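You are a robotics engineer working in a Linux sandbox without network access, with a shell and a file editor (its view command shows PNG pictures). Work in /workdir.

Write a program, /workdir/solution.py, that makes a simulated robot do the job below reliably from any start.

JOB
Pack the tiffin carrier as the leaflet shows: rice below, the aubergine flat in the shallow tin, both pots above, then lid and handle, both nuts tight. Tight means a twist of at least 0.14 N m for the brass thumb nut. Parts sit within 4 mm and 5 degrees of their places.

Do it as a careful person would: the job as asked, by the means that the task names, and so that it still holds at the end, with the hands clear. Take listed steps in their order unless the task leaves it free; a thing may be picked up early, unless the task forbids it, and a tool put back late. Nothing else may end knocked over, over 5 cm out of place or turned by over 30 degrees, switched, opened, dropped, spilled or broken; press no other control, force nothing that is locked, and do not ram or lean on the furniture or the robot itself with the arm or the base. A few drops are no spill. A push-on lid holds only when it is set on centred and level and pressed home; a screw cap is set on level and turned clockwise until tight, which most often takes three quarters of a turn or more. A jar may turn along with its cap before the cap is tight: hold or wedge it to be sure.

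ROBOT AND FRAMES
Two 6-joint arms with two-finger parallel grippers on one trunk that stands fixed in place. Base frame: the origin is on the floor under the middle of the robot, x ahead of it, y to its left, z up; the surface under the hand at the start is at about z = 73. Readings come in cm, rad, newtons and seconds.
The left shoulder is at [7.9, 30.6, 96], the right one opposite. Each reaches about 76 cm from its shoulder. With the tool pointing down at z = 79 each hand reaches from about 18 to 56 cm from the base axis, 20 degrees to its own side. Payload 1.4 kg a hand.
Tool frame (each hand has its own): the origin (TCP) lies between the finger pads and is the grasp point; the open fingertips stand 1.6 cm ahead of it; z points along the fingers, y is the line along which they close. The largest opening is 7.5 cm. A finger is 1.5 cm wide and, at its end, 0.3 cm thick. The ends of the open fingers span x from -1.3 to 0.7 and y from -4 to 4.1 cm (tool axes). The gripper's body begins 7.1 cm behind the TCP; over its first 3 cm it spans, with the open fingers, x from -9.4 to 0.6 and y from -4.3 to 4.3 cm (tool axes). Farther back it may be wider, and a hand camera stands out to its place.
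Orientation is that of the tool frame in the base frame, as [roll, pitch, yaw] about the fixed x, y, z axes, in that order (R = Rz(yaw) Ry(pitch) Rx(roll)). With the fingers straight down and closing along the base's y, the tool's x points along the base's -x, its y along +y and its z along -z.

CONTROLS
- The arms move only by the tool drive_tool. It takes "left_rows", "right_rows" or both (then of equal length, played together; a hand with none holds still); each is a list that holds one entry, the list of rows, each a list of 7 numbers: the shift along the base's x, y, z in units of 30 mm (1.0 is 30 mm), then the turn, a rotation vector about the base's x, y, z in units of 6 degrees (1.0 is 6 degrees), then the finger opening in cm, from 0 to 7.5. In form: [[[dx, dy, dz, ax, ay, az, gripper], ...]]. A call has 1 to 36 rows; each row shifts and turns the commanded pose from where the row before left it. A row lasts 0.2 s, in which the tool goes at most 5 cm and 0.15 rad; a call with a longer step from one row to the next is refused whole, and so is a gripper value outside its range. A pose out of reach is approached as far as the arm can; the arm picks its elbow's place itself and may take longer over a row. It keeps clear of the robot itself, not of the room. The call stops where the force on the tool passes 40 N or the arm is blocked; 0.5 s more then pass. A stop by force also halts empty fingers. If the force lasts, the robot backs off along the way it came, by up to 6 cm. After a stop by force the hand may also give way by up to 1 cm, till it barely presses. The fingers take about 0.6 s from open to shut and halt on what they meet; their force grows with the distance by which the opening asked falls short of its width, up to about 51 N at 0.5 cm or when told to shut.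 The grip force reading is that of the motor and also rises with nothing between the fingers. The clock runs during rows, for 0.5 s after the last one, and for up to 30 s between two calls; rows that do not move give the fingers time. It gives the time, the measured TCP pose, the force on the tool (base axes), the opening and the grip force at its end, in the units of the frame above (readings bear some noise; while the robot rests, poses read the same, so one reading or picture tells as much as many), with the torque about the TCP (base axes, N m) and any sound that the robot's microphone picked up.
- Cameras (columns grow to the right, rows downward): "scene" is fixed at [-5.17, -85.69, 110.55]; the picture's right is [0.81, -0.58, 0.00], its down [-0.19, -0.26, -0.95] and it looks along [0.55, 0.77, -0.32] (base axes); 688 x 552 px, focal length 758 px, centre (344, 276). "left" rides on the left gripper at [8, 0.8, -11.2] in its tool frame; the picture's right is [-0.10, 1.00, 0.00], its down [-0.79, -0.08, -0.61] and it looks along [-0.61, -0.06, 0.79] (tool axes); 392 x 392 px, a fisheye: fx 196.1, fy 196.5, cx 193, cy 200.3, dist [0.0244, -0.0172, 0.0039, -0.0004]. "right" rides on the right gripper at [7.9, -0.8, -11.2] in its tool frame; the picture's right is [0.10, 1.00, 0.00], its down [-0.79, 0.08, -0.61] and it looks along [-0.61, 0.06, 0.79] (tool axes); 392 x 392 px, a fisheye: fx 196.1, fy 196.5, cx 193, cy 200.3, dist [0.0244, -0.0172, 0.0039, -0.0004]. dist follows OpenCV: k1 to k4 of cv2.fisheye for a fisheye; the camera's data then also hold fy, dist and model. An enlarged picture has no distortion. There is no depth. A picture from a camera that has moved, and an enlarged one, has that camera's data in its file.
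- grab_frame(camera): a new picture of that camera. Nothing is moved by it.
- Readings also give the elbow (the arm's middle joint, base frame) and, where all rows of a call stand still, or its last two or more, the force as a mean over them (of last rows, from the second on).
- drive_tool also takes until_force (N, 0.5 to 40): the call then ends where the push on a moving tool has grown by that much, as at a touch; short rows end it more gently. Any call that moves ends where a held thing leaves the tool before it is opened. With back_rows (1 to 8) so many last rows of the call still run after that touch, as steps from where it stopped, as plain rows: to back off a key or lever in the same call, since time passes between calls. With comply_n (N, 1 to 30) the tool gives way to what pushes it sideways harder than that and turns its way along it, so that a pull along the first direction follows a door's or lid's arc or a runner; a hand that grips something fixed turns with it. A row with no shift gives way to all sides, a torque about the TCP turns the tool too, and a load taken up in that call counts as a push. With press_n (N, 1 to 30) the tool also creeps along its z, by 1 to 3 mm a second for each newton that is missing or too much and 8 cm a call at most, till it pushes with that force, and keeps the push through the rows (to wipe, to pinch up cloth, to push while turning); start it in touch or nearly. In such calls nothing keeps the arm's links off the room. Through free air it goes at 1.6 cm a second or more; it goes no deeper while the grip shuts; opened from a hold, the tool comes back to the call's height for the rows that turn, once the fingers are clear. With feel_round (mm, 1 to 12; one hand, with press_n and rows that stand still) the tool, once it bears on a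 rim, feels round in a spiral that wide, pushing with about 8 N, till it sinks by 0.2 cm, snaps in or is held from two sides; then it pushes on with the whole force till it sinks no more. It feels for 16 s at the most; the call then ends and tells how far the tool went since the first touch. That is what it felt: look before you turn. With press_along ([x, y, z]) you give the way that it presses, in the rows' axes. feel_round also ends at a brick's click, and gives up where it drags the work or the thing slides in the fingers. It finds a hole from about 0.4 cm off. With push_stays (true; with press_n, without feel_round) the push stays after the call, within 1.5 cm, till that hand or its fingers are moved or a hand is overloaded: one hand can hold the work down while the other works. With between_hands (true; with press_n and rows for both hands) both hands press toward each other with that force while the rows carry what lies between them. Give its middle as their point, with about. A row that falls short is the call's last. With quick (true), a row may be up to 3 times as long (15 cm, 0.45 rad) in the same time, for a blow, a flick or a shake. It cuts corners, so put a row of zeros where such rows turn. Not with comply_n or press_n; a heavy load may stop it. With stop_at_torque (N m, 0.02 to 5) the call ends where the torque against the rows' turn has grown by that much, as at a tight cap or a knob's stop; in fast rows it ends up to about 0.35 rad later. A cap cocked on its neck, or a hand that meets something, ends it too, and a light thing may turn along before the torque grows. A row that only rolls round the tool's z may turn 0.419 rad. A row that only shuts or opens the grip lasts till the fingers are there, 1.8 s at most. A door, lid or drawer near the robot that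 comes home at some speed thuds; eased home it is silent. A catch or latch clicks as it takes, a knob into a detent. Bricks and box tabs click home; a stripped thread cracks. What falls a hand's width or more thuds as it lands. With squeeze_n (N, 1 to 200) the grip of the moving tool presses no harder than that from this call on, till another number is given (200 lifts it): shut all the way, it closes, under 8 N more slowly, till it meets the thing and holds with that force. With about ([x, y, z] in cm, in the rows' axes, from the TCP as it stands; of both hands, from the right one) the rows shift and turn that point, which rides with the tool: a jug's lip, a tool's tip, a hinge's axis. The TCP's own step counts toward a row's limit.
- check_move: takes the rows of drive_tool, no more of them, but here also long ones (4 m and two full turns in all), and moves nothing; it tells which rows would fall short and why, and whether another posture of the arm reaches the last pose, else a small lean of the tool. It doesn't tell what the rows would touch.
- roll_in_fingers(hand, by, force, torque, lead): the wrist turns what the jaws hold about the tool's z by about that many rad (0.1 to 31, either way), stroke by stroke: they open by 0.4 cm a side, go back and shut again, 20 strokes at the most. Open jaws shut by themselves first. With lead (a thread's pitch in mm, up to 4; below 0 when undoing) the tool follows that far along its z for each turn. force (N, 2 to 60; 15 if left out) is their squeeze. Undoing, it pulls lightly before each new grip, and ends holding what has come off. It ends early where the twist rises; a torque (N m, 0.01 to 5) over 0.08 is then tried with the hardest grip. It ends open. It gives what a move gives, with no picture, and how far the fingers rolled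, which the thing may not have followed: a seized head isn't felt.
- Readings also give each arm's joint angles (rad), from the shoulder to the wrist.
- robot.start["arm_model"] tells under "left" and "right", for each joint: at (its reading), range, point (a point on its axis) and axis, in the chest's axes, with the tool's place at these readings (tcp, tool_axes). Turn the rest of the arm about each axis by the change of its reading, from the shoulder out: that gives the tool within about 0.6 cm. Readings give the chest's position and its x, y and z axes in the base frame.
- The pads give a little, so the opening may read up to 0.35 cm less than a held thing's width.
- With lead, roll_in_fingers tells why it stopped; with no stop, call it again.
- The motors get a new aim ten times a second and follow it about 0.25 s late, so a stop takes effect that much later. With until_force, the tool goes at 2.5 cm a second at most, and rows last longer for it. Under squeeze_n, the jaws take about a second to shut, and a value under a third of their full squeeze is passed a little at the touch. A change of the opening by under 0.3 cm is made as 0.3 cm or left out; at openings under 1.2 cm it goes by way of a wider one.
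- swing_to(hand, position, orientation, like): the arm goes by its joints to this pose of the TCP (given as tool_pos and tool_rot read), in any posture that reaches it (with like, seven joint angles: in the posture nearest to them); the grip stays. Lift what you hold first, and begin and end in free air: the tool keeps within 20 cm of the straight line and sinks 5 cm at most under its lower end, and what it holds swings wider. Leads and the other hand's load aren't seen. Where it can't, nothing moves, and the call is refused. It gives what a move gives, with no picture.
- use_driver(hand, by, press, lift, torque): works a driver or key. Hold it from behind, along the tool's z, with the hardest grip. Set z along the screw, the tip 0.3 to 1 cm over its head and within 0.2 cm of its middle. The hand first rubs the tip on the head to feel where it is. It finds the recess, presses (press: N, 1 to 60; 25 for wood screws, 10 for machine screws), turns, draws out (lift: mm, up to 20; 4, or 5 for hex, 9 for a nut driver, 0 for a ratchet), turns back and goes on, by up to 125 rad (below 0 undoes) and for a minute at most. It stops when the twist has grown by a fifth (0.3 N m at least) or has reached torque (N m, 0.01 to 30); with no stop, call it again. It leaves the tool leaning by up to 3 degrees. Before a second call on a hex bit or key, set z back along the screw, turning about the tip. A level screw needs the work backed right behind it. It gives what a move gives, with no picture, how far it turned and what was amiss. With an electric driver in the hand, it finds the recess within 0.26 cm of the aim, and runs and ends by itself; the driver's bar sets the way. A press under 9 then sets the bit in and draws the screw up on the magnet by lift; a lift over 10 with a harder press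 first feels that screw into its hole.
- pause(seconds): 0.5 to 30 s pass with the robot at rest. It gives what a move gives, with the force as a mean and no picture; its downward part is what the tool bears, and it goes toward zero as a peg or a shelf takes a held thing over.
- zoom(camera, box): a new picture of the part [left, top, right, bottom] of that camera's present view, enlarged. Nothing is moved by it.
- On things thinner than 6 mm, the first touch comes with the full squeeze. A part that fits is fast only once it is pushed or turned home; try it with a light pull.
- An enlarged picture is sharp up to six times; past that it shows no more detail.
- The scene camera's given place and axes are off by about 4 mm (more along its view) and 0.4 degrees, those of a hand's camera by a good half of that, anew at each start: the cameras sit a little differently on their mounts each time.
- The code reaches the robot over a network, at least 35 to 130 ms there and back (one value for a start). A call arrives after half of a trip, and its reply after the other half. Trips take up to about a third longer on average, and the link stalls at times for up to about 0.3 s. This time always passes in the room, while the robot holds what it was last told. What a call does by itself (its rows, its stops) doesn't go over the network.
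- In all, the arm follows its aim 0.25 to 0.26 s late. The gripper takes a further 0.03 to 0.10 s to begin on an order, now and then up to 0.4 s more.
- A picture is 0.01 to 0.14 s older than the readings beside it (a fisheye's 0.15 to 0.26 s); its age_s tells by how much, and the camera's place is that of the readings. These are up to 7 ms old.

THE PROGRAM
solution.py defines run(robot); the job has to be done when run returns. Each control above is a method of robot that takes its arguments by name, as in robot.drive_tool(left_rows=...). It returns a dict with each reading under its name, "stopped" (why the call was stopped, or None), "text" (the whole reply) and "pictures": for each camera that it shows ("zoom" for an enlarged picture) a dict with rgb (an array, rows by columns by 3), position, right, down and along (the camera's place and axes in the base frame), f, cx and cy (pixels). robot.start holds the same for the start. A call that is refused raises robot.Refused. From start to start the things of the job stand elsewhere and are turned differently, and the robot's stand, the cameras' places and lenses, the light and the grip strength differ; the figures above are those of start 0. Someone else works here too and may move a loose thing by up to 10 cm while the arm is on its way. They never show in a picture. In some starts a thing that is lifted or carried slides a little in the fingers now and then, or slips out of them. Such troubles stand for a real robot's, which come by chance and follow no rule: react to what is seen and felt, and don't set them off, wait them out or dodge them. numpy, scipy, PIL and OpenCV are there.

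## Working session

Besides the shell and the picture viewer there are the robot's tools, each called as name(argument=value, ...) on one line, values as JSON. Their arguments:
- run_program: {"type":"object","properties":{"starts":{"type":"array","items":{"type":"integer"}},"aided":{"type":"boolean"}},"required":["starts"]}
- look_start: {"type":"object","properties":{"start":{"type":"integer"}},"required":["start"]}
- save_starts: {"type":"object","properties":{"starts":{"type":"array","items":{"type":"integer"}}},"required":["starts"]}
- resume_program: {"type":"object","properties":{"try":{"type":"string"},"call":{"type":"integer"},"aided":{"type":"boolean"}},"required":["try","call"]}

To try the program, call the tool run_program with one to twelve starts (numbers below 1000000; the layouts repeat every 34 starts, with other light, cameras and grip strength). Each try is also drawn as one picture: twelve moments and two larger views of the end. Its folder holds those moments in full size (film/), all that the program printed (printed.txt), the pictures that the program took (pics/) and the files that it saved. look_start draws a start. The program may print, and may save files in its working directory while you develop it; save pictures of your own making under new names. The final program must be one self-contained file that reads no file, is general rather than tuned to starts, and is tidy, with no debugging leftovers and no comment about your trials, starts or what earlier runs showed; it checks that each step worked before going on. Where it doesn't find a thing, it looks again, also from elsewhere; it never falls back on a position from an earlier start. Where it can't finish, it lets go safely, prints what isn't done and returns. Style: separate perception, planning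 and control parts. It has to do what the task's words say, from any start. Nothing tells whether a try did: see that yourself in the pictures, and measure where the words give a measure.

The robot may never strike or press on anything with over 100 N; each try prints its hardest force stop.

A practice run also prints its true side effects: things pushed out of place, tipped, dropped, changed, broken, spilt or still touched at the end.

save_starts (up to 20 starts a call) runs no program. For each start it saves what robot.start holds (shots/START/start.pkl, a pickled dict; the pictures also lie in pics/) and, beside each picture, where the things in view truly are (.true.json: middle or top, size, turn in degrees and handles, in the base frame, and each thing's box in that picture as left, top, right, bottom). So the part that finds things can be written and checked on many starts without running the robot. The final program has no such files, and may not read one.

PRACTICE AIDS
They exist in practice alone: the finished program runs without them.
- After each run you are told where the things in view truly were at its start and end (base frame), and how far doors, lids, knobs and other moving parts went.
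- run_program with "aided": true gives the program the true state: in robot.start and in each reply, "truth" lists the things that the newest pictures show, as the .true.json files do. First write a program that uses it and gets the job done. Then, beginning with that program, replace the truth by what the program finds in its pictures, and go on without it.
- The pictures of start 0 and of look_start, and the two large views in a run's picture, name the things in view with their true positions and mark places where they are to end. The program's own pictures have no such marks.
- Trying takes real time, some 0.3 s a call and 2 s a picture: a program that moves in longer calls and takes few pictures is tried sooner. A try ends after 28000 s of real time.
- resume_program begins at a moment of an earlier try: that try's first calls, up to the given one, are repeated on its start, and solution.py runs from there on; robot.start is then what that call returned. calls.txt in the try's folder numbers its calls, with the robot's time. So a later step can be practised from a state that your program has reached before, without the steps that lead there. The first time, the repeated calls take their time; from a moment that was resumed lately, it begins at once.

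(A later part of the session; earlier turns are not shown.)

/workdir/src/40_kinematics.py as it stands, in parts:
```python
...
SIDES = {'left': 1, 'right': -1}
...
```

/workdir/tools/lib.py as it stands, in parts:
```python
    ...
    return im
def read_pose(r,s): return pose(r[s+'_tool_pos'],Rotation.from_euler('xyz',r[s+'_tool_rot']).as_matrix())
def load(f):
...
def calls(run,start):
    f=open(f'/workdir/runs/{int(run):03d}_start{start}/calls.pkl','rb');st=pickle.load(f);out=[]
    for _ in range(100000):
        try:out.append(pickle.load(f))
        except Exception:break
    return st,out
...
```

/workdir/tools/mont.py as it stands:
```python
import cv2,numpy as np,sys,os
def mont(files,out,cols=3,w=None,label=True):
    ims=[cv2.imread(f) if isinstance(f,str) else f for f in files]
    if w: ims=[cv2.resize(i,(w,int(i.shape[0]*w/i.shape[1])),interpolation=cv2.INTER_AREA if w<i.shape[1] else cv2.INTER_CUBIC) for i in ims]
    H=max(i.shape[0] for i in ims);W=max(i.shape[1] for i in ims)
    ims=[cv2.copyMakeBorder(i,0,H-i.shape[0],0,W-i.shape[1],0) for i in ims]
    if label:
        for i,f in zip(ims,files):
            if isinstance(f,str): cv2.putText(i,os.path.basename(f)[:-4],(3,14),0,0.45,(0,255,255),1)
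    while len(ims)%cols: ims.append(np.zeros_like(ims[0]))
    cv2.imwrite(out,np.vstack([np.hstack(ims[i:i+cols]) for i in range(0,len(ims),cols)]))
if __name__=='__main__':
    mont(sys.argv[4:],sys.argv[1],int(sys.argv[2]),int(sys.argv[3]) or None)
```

View /workdir/pics/m2.jpg

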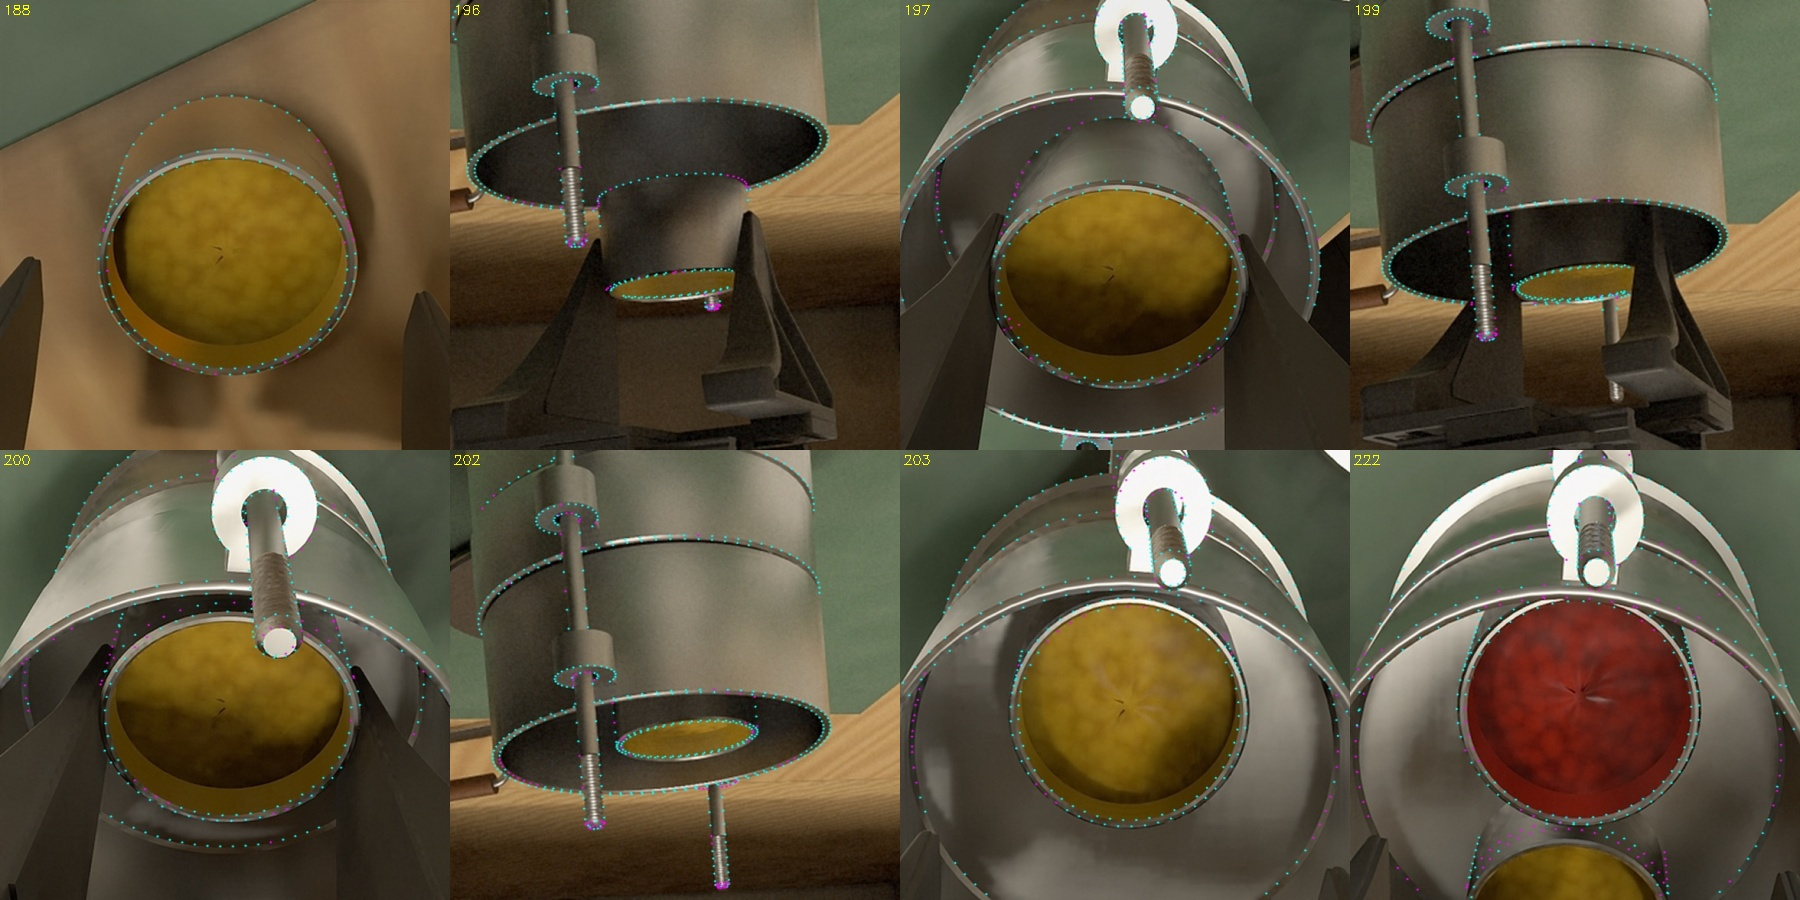

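```bash
cd /workdir; for d in runs/008_* runs/009_* runs/010_*; do echo "== $d"; grep -h "STOPPED\|SETBACK\|SOUND" $d/log.txt | sed -E 's/ w[0-9]+ u[0-9]+//' | cut -c1-150 | head -14; done
```

```text
== runs/008_start0
[c103 p62 t124] STOPPED drive_tool stopped in row 4 (right hand): the force on the tool passed its limit at 40 N (the readings are from after the stop
[c103 p62 t124] SETBACK stopped in row 4 (right hand): the force on the tool passed its limit at 40 N (the readings are from after the stop); the comm
[c143 p89 t158] SETBACK the frame has left the fingers
[c171 p104 t185] SETBACK the frame has left the fingers
[c171 p104 t185] SETBACK the frame has left the fingers
== runs/008_start1
[c212 p105 t230] SETBACK the shallow tin does not sit right
[c308 p145 t328] SETBACK the aubergine round does not sit right
[c314 p149 t333] SETBACK the aubergine round is not where it was
== runs/008_start12
[c68 p47 t71] SETBACK the fingers did not get round the frame
[c258 p132 t265] SETBACK the aubergine round does not sit right
[c270 p136 t278] SETBACK the fingers did not get round the aubergine round
[c300 p152 t309] SETBACK the aubergine round has left the fingers
[c300 p152 t309] SETBACK the aubergine round has left the fingers
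== runs/008_start26
[c85 p49 t119] SETBACK no grip suits the aubergine round
[c85 p49 t119] SETBACK no grip suits the aubergine round
[c85 p49 t119] SETBACK no grip suits the aubergine round
[c85 p49 t119] SETBACK no grip suits the aubergine round
== runs/009_start0
== runs/009_start1
== runs/009_start12
== runs/009_start16
== runs/009_start20
== runs/009_start25
== runs/009_start26
== runs/009_start4
== runs/010_start0
[c312 p140 t403] SETBACK no grip suits the aubergine round
[c312 p140 t403] SETBACK no grip suits the aubergine round
[c312 p140 t403] SETBACK no grip suits the aubergine round
[c312 p140 t403] SETBACK no grip suits the aubergine round
== runs/010_start1
[c450 p199 t530] SETBACK the dal pot does not sit right
[c490 p218 t566] SETBACK the dal pot does not sit right
[c490 p218 t566] SETBACK the dal pot does not sit right
== runs/010_start12
[c284 p138 t318] SETBACK no grip suits the aubergine round
[c284 p138 t318] SETBACK no grip suits the aubergine round
[c284 p138 t318] SETBACK no grip suits the aubergine round
[c284 p138 t318] SETBACK no grip suits the aubergine round
== runs/010_start16
[c332 p152 t385] SETBACK the handle does not sit right
[c339 p155 t398] SETBACK the handle is not where it was
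[c497 p261 t606] SETBACK not found: handle
[c497 p261 t606] SETBACK not found: handle
== runs/010_start20
[c151 p74 t196] SETBACK the shallow tin has moved
[c632 p273 t786] SOUND ['heard: thud']
[c634 p274 t791] STOPPED roll_in_fingers the jaws are shut, and hold nothing
== runs/010_start25
[c501 p223 t607] SETBACK the chutney pot does not sit right
== runs/010_start26
[c396 p183 t477] STOPPED roll_in_fingers the jaws are shut, and hold nothing
[c435 p200 t526] SOUND ['heard: thud']
[c439 p203 t533] SOUND ['heard: thud, thud']
[c441 p204 t560] SOUND ['heard: thud']
[c447 p207 t774] STOPPED roll_in_fingers it turns too hard, or the strokes slip, at about 0.14 N m
== runs/010_start4
[c464 p208 t533] SOUND ['heard: thud, thud']
[c466 p209 t587] STOPPED roll_in_fingers it turns too hard, or the strokes slip, at about 0.09 N m
[c507 p230 t637] SOUND ['heard: thud']
[c509 p231 t641] STOPPED roll_in_fingers the jaws are shut, and hold nothing
[c509 p231 t641] SOUND ['heard: thud, thud']
```

```bash
cd /workdir/tools; cat > jumps.py <<'E'
# things that moved while no hand was near
from lib import *
for d in sorted(glob.glob(f'/workdir/runs/{int(sys.argv[1]):03d}_start*')):
    s=int(d.split('start')[1]);st,cs=calls(sys.argv[1],s);last={};near={}
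    for i,(n,k,r) in enumerate(cs):
        T=r.get('truth') or [];T=T['things'] if isinstance(T,dict) else T
        H=[r[x+'_tool_pos'] for x in SIDES if x+'_tool_pos' in r]
        for nm in last:
            if any(np.linalg.norm(np.subtract(h,last[nm][0]))<13 for h in H):near[nm]=True
        for t in T:
            nm=t['name']
            if 'round' in nm or 'nut' in nm:continue
            if nm in last and not near.get(nm) and np.linalg.norm(np.subtract(t['centre'],last[nm][0]))>.6:print(s,nm,last[nm],'->',t['centre'],t.get('yaw'),i)
            last[nm]=(t['centre'],t.get('yaw'),i);near[nm]=any(np.linalg.norm(np.subtract(h,t['centre']))<15 for h in H) or not H and near.get(nm)
E
python jumps.py 10 | head -20;python jumps.py 8 | head; cd ..; grep -h -B1 "DONE handle\|DONE lid\|DONE aub" runs/010_*/log.txt | grep obs | sed -E 's/.*obs//; s/ sd\[[^]]*\]//; s/ F\[.*//; s/  */ /g'
```

```text
0 handle bar ([23.9, -8.8, 76.7], 85.0, 170) -> [24.2, -9.5, 76.7] 86.0 171
0 tiffin lid ([35.2, -33.3, 75.5], 0.0, 171) -> [36.2, -34.0, 75.5] -2.0 172
 round rel [-0.36 3.08 5.63] ax[-0.9 -0.1] y15.2 TRUE [-0.32 3.01 5.65] t0 y46.0
 round rel [ 2.63 -1.56 5.64] ax[ 1.2 -0.1] y-14.3 TRUE [ 2.55 -1.56 5.65] t0 y-85.0
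 round rel [0.02 3.41 5.64] ax[-2.2 1.8] y-75.7 TRUE [0.14 3.46 5.66] t0 y-38.0
 round rel [ 3.02 -1.81 5.72] ax[-0.4 1.4] y-30.3 TRUE [ 3.09 -1.84 5.65] t0 y61.0
 round rel [-2.83 -1.84 5.57] ax[0.1 1.5] y0.2 TRUE [-2.92 -1.77 5.65] t0 y-67.0
 round rel [-0.08 3.35 5.62] ax[-0.1 -1.6] y29.5 TRUE [-0.12 3.42 5.65] t0 y27.0
 round rel [ 2.63 -2.01 5.66] ax[-0.2 -1. ] y89.5 TRUE [ 2.5 -2.08 5.65] t0 y-77.0
 lid rel [-0.11 0.04 12.39] ax[0. 0.2] y-45.2 TRUE [-0.17 0.1 12.45] t0 y46.0
 round rel [-0.34 3.02 5.56] ax[-2. 1.9] y14.9 TRUE [-0.43 2.97 5.66] t0 y27.0
 round rel [ 2.77 -1.66 5.67] ax[ 0.2 -0.5] y-30.0 TRUE [ 2.66 -1.59 5.65] t0 y-35.0
 round rel [-2.66 -1.81 5.55] ax[-1.6 0.7] y-45.1 TRUE [-2.77 -1.8 5.65] t1 y89.0
 lid rel [-0.04 -0.05 12.4 ] ax[0.3 0. ] y-29.8 TRUE [-0.14 0.09 12.45] t0 y60.0
 bar rel [ 0.2 -0.15 15.03] ax[ 1.5 -0.2] y0.9 TRUE [-0.07 -0. 15.23] t0 y0.0
 round rel [0.06 3.2 5.56] ax[-0.2 -0.1] y-29.5 TRUE [-0.02 3.26 5.66] t0 y13.0
 round rel [ 2.72 -1.62 5.63] ax[ 0.2 -0.7] y59.9 TRUE [ 2.59 -1.68 5.65] t0 y86.0
 round rel [-2.68 -1.53 5.63] ax[-1.5 0.1] y-30.1 TRUE [-2.81 -1.59 5.64] t0 y-24.0
 lid rel [-0.02 -0.17 12.4 ] ax[0.2 0.1] y29.6 TRUE [-0.13 -0.06 12.45] t0 y-60.0
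 lid rel [ 0.03 0.08 12.43] ax[0.1 0.2] y-15.1 TRUE [-0.13 0.17 12.45] t0 y-64.0
 bar rel [-0.03 -0.06 14.86] ax[1.6 0.2] y-0.2 TRUE [-0.13 -0.07 15.23] t0 y0.0
 lid rel [-0.17 0.04 12.7 ] ax[-0.1 0. ] y-60.5 TRUE [-0.11 0.02 12.45] t0 y30.0
 bar rel [-0.15 0.16 15.12] ax[-2.1 -0.1] y-0.2 TRUE [-0.01 0.13 15.23] t0 y0.0
```

```bash
cd /workdir; W=150 tools/lg 10 0 150 182; W=150 tools/lg 10 20 140 160; cd tools; python - <<'E'
from lib import *
st,cs=calls(10,0)
for i in range(167,175):
    n,k,r=cs[i];T=r['truth'];T=T['things'] if isinstance(T,dict) else T
    print(i,n,list(k),r.get('left_tool_pos'),r.get('right_tool_pos'),[(t['name'][-5:],t['centre']) for t in T if t['name'].split()[-1] in('bar','lid','frame')])
st,cs=calls(10,20)
for i in range(144,152):
    n,k,r=cs[i];T=r['truth'];T=T['things'] if isinstance(T,dict) else T
    print(i,n,list(k),r.get('left_tool_pos'),r.get('right_tool_pos'),[(t['name'][-5:],t['centre'],t['yaw']) for t in T if 'shallow' in t['name']])
E
```

```text
[c153 p78] obs rice rel [.08 -.05 .39] ax[. .1] y0.0 TRUE [.1 -.01 .5] t0 y0.0 F[31.8, -6.5, 82.8] 1.0 0
[c153 p78] DONE rice tin
[c153 p78] STEP pack ['shallow']
[c153 p78] PICK shallow tin left [40.9 12.1 76.7] hd-90 ln11 room0.91; went left [40.9 12.1 81.2] hd-90 ln11 room0.77 off [.51 .02]; s(0.5) .35/1.1
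[c156 p80] confirm shallow [34.8 11.6 75.7] t0 err[. .1 -.] T0; s(0.5) 1.12/1.4 .15/1.2
[c159 p82] confirm shallow [34.8 11.5 75.7] t0 err[. . -.] T0; s(0.15) .34/1.5 .19/0.5 .18/0.2 .22/0.4 .17/0.2 .04/0.2; s(0.06) .18/0.3 .15/0.4 .09/0.4; grip left .0 -> .28 51.1
[c169 p82] INSERT shallow tin left [31.3 -.2 82.] hd1 ln11 room0.78; went left [31.3 -.2 95.2] hd1 ln11 room0.30 off [.6 .02]
[c173 p85] obs shallow rel [.32 -.11 18.97] ax[-.1 -1.1] y0.8 TRUE [.28 -.08 19.] t1 y1.0 F[31.8, -6.5, 82.8] 1.0 0; s(0.3) .55/1.3 .04/1.5 .39/1.0 .18/0.6; s(0.15) .53/0.6 .22/0.6 .10/0.6
[c181 p88] obs shallow rel [-.07 .03 16.8] ax[-.1 .1] y0.6 TRUE [-.21 .19 16.8] t0 y1.0 F[31.8, -6.5, 82.8] 1.0 0; s(0.08) .35/0.6 .26/1.0 .06/0.7 .07/0.4

[c140 p68] obs rice rel [.14 -. 1.17] ax[-.3 .] y0.1 TRUE [.1 -.06 1.3] t0 y0.0 F[34.5, -3.7, 82.8] -57.0 0; s(0.1) .19/0.3 .07/0.5
[c142 p68] release rice rel [-.13 -.05 .46] ax[-.4 .2] y0.1 
[c147 p71] obs rice rel [-.04 -.02 .41] ax[.1 -.1] y-.0 TRUE [-.14 -.03 .5] t0 y0.0 F[34.5, -3.7, 82.8] -57.0 0
[c147 p71] DONE rice tin
[c147 p71] STEP pack ['shallow']
[c147 p71] PICK shallow tin left [41.1 17.3 76.7] hd-90 ln22 room0.83; went left [41.1 17.3 81.2] hd-90 ln22 room0.83 off [.56 .02]; s(0.5) .44/0.9
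[c150 p73] discover left shallow [28.8 20.8 75.6] t0 err[.2 .2 -.1] T0 | missing []
[c151 p74] confirm shallow [28.7 20.8 75.6] t0 err[.1 .2 -.1] T0
[c151 p74] SETBACK the shallow tin has moved
[c151 p74] PICK shallow tin left [34.9 21.3 76.8] hd-91 ln22 room0.75; went left [34.9 21.3 81.3] hd-91 ln22 room0.75 off [.27 .01]; s(0.5) .22/0.5
[c154 p76] confirm shallow [28.7 20.8 75.7] t0 err[.1 .2 -.] T0; s(0.5) .74/0.6 .13/0.3
[c157 p78] confirm shallow [28.7 20.8 75.6] t0 err[.1 .2 -.1] T0; s(0.15) .28/0.5 .15/0.7; s(0.06) .03/0.5; grip left .0 -> .27 60.1
167 drive_tool ['left_rows', 'squeeze_n'] [40.94, 11.77, 76.62] [25.63, -28.14, 99.74] [('frame', [31.8, -6.5, 82.8]), ('n lid', [35.2, -33.3, 75.5]), ('e bar', [33.1, -42.7, 76.7])]
168 drive_tool ['left_rows'] [41.02, 11.81, 78.74] [25.63, -28.14, 99.74] [('frame', [31.8, -6.5, 82.8]), ('n lid', [35.2, -33.3, 75.5]), ('e bar', [33.1, -42.7, 76.7])]
169 drive_tool ['left_rows'] [31.11, -0.03, 95.81] [25.63, -28.13, 99.74] [('frame', [31.8, -6.5, 82.8]), ('n lid', [35.2, -33.3, 75.5]), ('e bar', [33.1, -42.7, 76.7])]
170 grab_frame ['camera'] None None [('frame', [31.8, -6.5, 82.8]), ('n lid', [35.2, -33.3, 75.5]), ('e bar', [33.1, -42.7, 76.7])]
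171 zoom ['camera', 'box'] None None [('frame', [31.8, -6.5, 82.8]), ('n lid', [35.2, -33.3, 75.5]), ('e bar', [33.1, -42.7, 76.7])]
172 zoom ['camera', 'box'] None None [('frame', [31.8, -6.5, 82.8]), ('n lid', [35.2, -33.3, 75.5]), ('e bar', [33.1, -42.7, 76.7])]
173 drive_tool ['left_rows'] [31.39, -0.19, 95.03] [25.63, -28.13, 99.74] [('frame', [31.8, -6.5, 82.8]), ('n lid', [35.2, -33.3, 75.5]), ('e bar', [33.1, -42.7, 76.7])]
174 drive_tool ['left_rows'] [31.68, -0.47, 95.01] [25.63, -28.13, 99.74] [('frame', [31.8, -6.5, 82.8]), ('n lid', [35.2, -33.3, 75.5]), ('e bar', [33.1, -42.7, 76.7])]
144 grab_frame ['camera'] None None [('w tin', [34.8, 16.5, 75.7], -90.0)]
145 zoom ['camera', 'box'] None None [('w tin', [34.8, 16.5, 75.7], -90.0)]
146 zoom ['camera', 'box'] None None [('w tin', [34.8, 16.5, 75.7], -90.0)]
147 drive_tool ['left_rows'] [40.94, 17.37, 81.54] [26.06, -28.52, 99.15] [('w tin', [28.6, 20.6, 75.7], -91.0)]
148 grab_frame ['camera'] None None [('w tin', [28.6, 20.6, 75.7], -91.0)]
149 zoom ['camera', 'box'] None None [('w tin', [28.6, 20.6, 75.7], -91.0)]
150 zoom ['camera', 'box'] None None [('w tin', [28.6, 20.6, 75.7], -91.0)]
151 drive_tool ['left_rows'] [34.4, 20.8, 81.04] [26.06, -28.51, 99.15] [('w tin', [28.6, 20.6, 75.7], -91.0)]
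```

```bash
cd /workdir; grep -h "stroke\|gripped\|step\|end \|feel\|STOPPED" runs/013_start26/log.txt | sed -E 's/ p[0-9]+ t([0-9]+) w[0-9]+ u[0-9]+/ t\1/; s/  */ /g' | cut -c1-210 | (head -14; echo ...; tail -24)
```

```text
[c52 t488] STOPPED drive_tool stopped in row 5 (right hand): it sank and bears again, or is held from two sides; the commanded pose is now the measured one
[c52 t488] feel [ 0. -0.01 -0.9 ] -6 0 (31.8, -8.6, -60, 0) F [ 0. -1. 5.] T [0.04, -0.02, 0.02] z 92.6 hd 120 the right tool went since the first touch: [-0.28, 0.09, -1.09] stopped in row 5 (right hand): it s
[c59 t514] STOPPED drive_tool stopped in row 5 (right hand): it sank and bears again, or is held from two sides; the commanded pose is now the measured one
[c59 t514] feel [-0.1 -0.01 -0.9 ] -8 0 (31.9, -8.6, -60, 0) F [-1. 1. 6.] T [-0.01, -0.1, 0.0] z 92.59 hd 119 the right tool went since the first touch: [0.28, 0.32, -0.97] stopped in row 5 (right hand): it sa
[c67 t520] stroke 5.85146189043156 2.8797932657906435
[c72 t527] gripped -0.90 [-0.1 -0.01 -0.9 ] -14 0 (31.9, -8.6, -60, 0) F [-0. 0. 0.] T [-0.08, 0.08, 0.03] z 93.25 hd 165
[c73 t533] stroke [-0.1 -0.01 -1. ] -177 0 (31.9, -8.6, -60, 0) F [3. 3. 2.] T [0.1, 0.0, 0.04] z 92.8 hd 0
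[c78 t541] gripped -0.95 [-0.1 -0.01 -1. ] -169 0 (31.9, -8.6, -60, 0) F [2. 3. 1.] T [-0.04, 0.12, -0.08] z 93.15 hd 164
[c79 t545] stroke [-0.1 -0.01 -1. ] 28 0 (31.9, -8.6, -60, 0) F [4. 3. 1.] T [0.13, 0.03, 0.07] z 92.76 hd 1
[c84 t553] gripped -0.99 [ 0. -0.01 -1. ] 59 0 (31.8, -8.6, -60, 0) F [-0. -1. 0.] T [-0.03, 0.0, -0.03] z 93.22 hd 165
[c85 t559] stroke [ 0. -0.01 -1.1 ] -104 0 (31.8, -8.6, -60, 0) F [3. 3. 5.] T [0.04, -0.1, 0.04] z 92.76 hd 0
[c90 t568] gripped -1.04 [ 0. -0.01 -1.1 ] -75 0 (31.8, -8.6, -60, 0) F [-1. -1. 0.] T [0.01, -0.02, -0.02] z 93.23 hd 165
[c91 t572] stroke [ 0. -0.01 -1.1 ] 122 0 (31.8, -8.6, -60, 0) F [4. 3. 3.] T [0.05, 0.01, 0.07] z 92.77 hd 1
[c96 t580] gripped -1.08 [ 0. -0.01 -1.1 ] 151 0 (31.8, -8.6, -60, 0) F [-1. -2. 0.] T [0.07, -0.05, 0.01] z 93.09 hd 164
...
```

```bash
cd /workdir; grep -h "stroke\|gripped\|step\|end \|feel\|STOPPED" runs/013_start26/log.txt | sed -E 's/ p[0-9]+ t([0-9]+) w[0-9]+ u[0-9]+/ t\1/; s/  */ /g' | cut -c1-170 | tail -22; grep -A12 "c72 " runs/013_start26/log.txt | cut -c1-150
```

```text
[c163 t727] gripped -1.56 [ 0.01 0.06 -1.5 ] 75 0 (31.8, -8.6, -59, 0) F [-1. -2. 0.] T [0.04, -0.05, 0.03] z 92.65 hd 164
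[c164 t729] STOPPED drive_tool stopped in row 8 (right hand): the torque grew by the amount asked; the commanded pose is now the measured one
[c164 t729] stroke [ 0.01 0.06 -1.5 ] 1 0 (31.8, -8.6, -59, 0) F [1. 4. 4.] T [-0.05, -0.01, -0.25] z 92.32 hd 76 stopped in row 8 (right hand): the torque grew by the am
[c170 t736] gripped -1.59 [ 0.01 0.06 -1.5 ] 1 0 (31.8, -8.6, -59, 0) F [ 0. 0. -0.] T [0.04, -0.03, -0.05] z 92.47 hd 165
[c172 t738] step [ 0.01 0.06 -1.5 ] -1 0 (31.8, -8.6, -59, 0) F [ 1. -2. 0.] T [-0.16, 0.08, 0.26] z 92.46 hd 163
[c173 t740] step [ 0.01 0.06 -1.5 ] -5 0 (31.8, -8.6, -59, 0) F [ 0. -3. 0.] T [-0.13, 0.03, 0.32] z 92.45 hd 159
[c174 t742] step [ 0.01 0.06 -1.5 ] -6 0 (31.8, -8.6, -59, 0) F [-0. -5. 0.] T [-0.04, 0.04, 0.46] z 92.44 hd 155
[c175 t743] step [-0.17 -0.01 -1.6 ] -12 1 (31.6, -8.9, -65, 1) F [ 1. -5. -1.] T [0.07, 0.09, 0.32] z 92.48 hd 150
[c176 t745] step [-0.05 -0.01 -1.6 ] -16 1 (31.3, -9.3, -69, 1) F [5. 0. 0.] T [0.05, 0.18, 0.32] z 92.49 hd 145
[c177 t746] step [-0.26 -0.01 -1.6 ] -21 1 (31.0, -9.6, -74, 1) F [ 2. -5. -1.] T [0.1, -0.03, 0.41] z 92.5 hd 141
[c178 t748] step [-0.06 0.06 -1.6 ] -25 1 (30.3, -9.8, -78, 1) F [ 2. -5. -1.] T [0.04, 0.08, 0.36] z 92.5 hd 136
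[c179 t749] step [-0.2 0.06 -1.6 ] -30 1 (29.8, -10.0, -83, 1) F [ 1. -7. -1.] T [0.13, -0.02, 0.34] z 92.48 hd 132
[c180 t751] step [-0.21 0.01 -1.6 ] -34 2 (29.5, -10.3, -87, 2) F [ 1. -6. 0.] T [0.08, -0.05, 0.41] z 92.51 hd 127
[c181 t752] step [-0.26 0. -1.6 ] -39 2 (28.9, -10.4, -92, 2) F [ 1. -6. -1.] T [0.11, -0.13, 0.4] z 92.49 hd 123
[c182 t754] step [-0.17 0.14 -1.6 ] -43 2 (28.3, -10.6, -96, 2) F [ 2. -5. -0.] T [0.08, 0.01, 0.38] z 92.48 hd 118
[c183 t756] step [-0.31 0.14 -1.6 ] -48 2 (27.8, -10.7, -101, 2) F [ 1. -7. 0.] T [0.1, -0.14, 0.44] z 92.5 hd 114
[c184 t757] step [-0.32 0.15 -1.6 ] -52 2 (27.2, -10.7, -105, 2) F [ 0. -7. -5.] T [0.09, -0.17, 0.39] z 92.49 hd 109
[c185 t759] step [-0.23 0.15 -1.6 ] -57 3 (26.4, -10.7, -110, 3) F [ 0. -7. -6.] T [0.14, -0.15, 0.36] z 92.52 hd 104
[c186 t760] end [-0.03 -0.05 -1.5 ] -57 0 (26.8, -10.8, -110, 0) F [ 0. -3. -2.] T [-0.02, -0.03, 0.05] z 92.51 hd 102
 if step(*arguments):
 raise RuntimeError('end of probe')
RuntimeError: end of probe
[c72 p29 t527 w218 u9] gripped -0.90 [-0.1  -0.01 -0.9 ] -14 0 (31.9, -8.6, -60, 0) F [-0.  0.  0.] T [-0.08, 0.08, 0.03] z 93.25 hd 165
[c73 p29 t533 w235 u10] stroke [-0.1  -0.01 -1.  ] -177 0 (31.9, -8.6, -60, 0) F [3. 3. 2.] T [0.1, 0.0, 0.04] z 92.8 hd 0
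    p29 boar 68 bar 62 fram! 16v75p100 plat 95 nut 58 
    s(0.15) 0.42/1.6 0.14/0.4
    grip right 0 -> 2.52 16.5
[c78 p30 t541 w247 u10] gripped -0.95 [-0.1  -0.01 -1.  ] -169 0 (31.9, -8.6, -60, 0) F [2. 3. 1.] T [-0.04, 0.12, -0.08] z 93.15 hd 164
[c79 p30 t545 w257 u10] stroke [-0.1  -0.01 -1.  ] 28 0 (31.9, -8.6, -60, 0) F [4. 3. 1.] T [0.13, 0.03, 0.07] z 92.76 hd 1
    p30 boar 68 bar 75 fram! 14v73p100 plat 96 nut 51 
    s(0.15) 0.44/1.9 0.07/0.4
    grip right 0 -> 2.49 16.2
[c84 p31 t553 w272 u10] gripped -0.99 [ 0.   -0.01 -1.  ] 59 0 (31.8, -8.6, -60, 0) F [-0. -1.  0.] T [-0.03, 0.0, -0.03] z 93.22 hd 165
[c85 p31 t559 w289 u10] stroke [ 0.   -0.01 -1.1 ] -104 0 (31.8, -8.6, -60, 0) F [3. 3. 5.] T [0.04, -0.1, 0.04] z 92.76 hd 0
    p31 boar 69 bar 73 fram! 14v70p100 plat 97 nut! 57v100p41 
```

```bash
cd /workdir; python tools/mont.py pics/m2.jpg 3 588 runs/013_start26/dbg/{030,012,013}.jpg runs/010_start16/dbg/{134,136}.jpg runs/010_start20/dbg/240.jpg; grep -h "p12 \|p13 " runs/013_start26/log.txt; grep "p240 " runs/010_start20/log.txt
```

```text
    p12 boar 66 fram! 36s42v91p100 bar 82 chut 47 plat 48 dal 54 nut 53 nut 68 
[c25 p13 t446 w46 u6] discover right  | missing ['frame']
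    p13 ?fram! 26v95p100 
[c551 p240 t684 w1256 u67] confirm bar [ 31.6 -46.9  75.4] t2 err[-0.2  0.2 -0.1] T0
    p240 bar 80s13 
```

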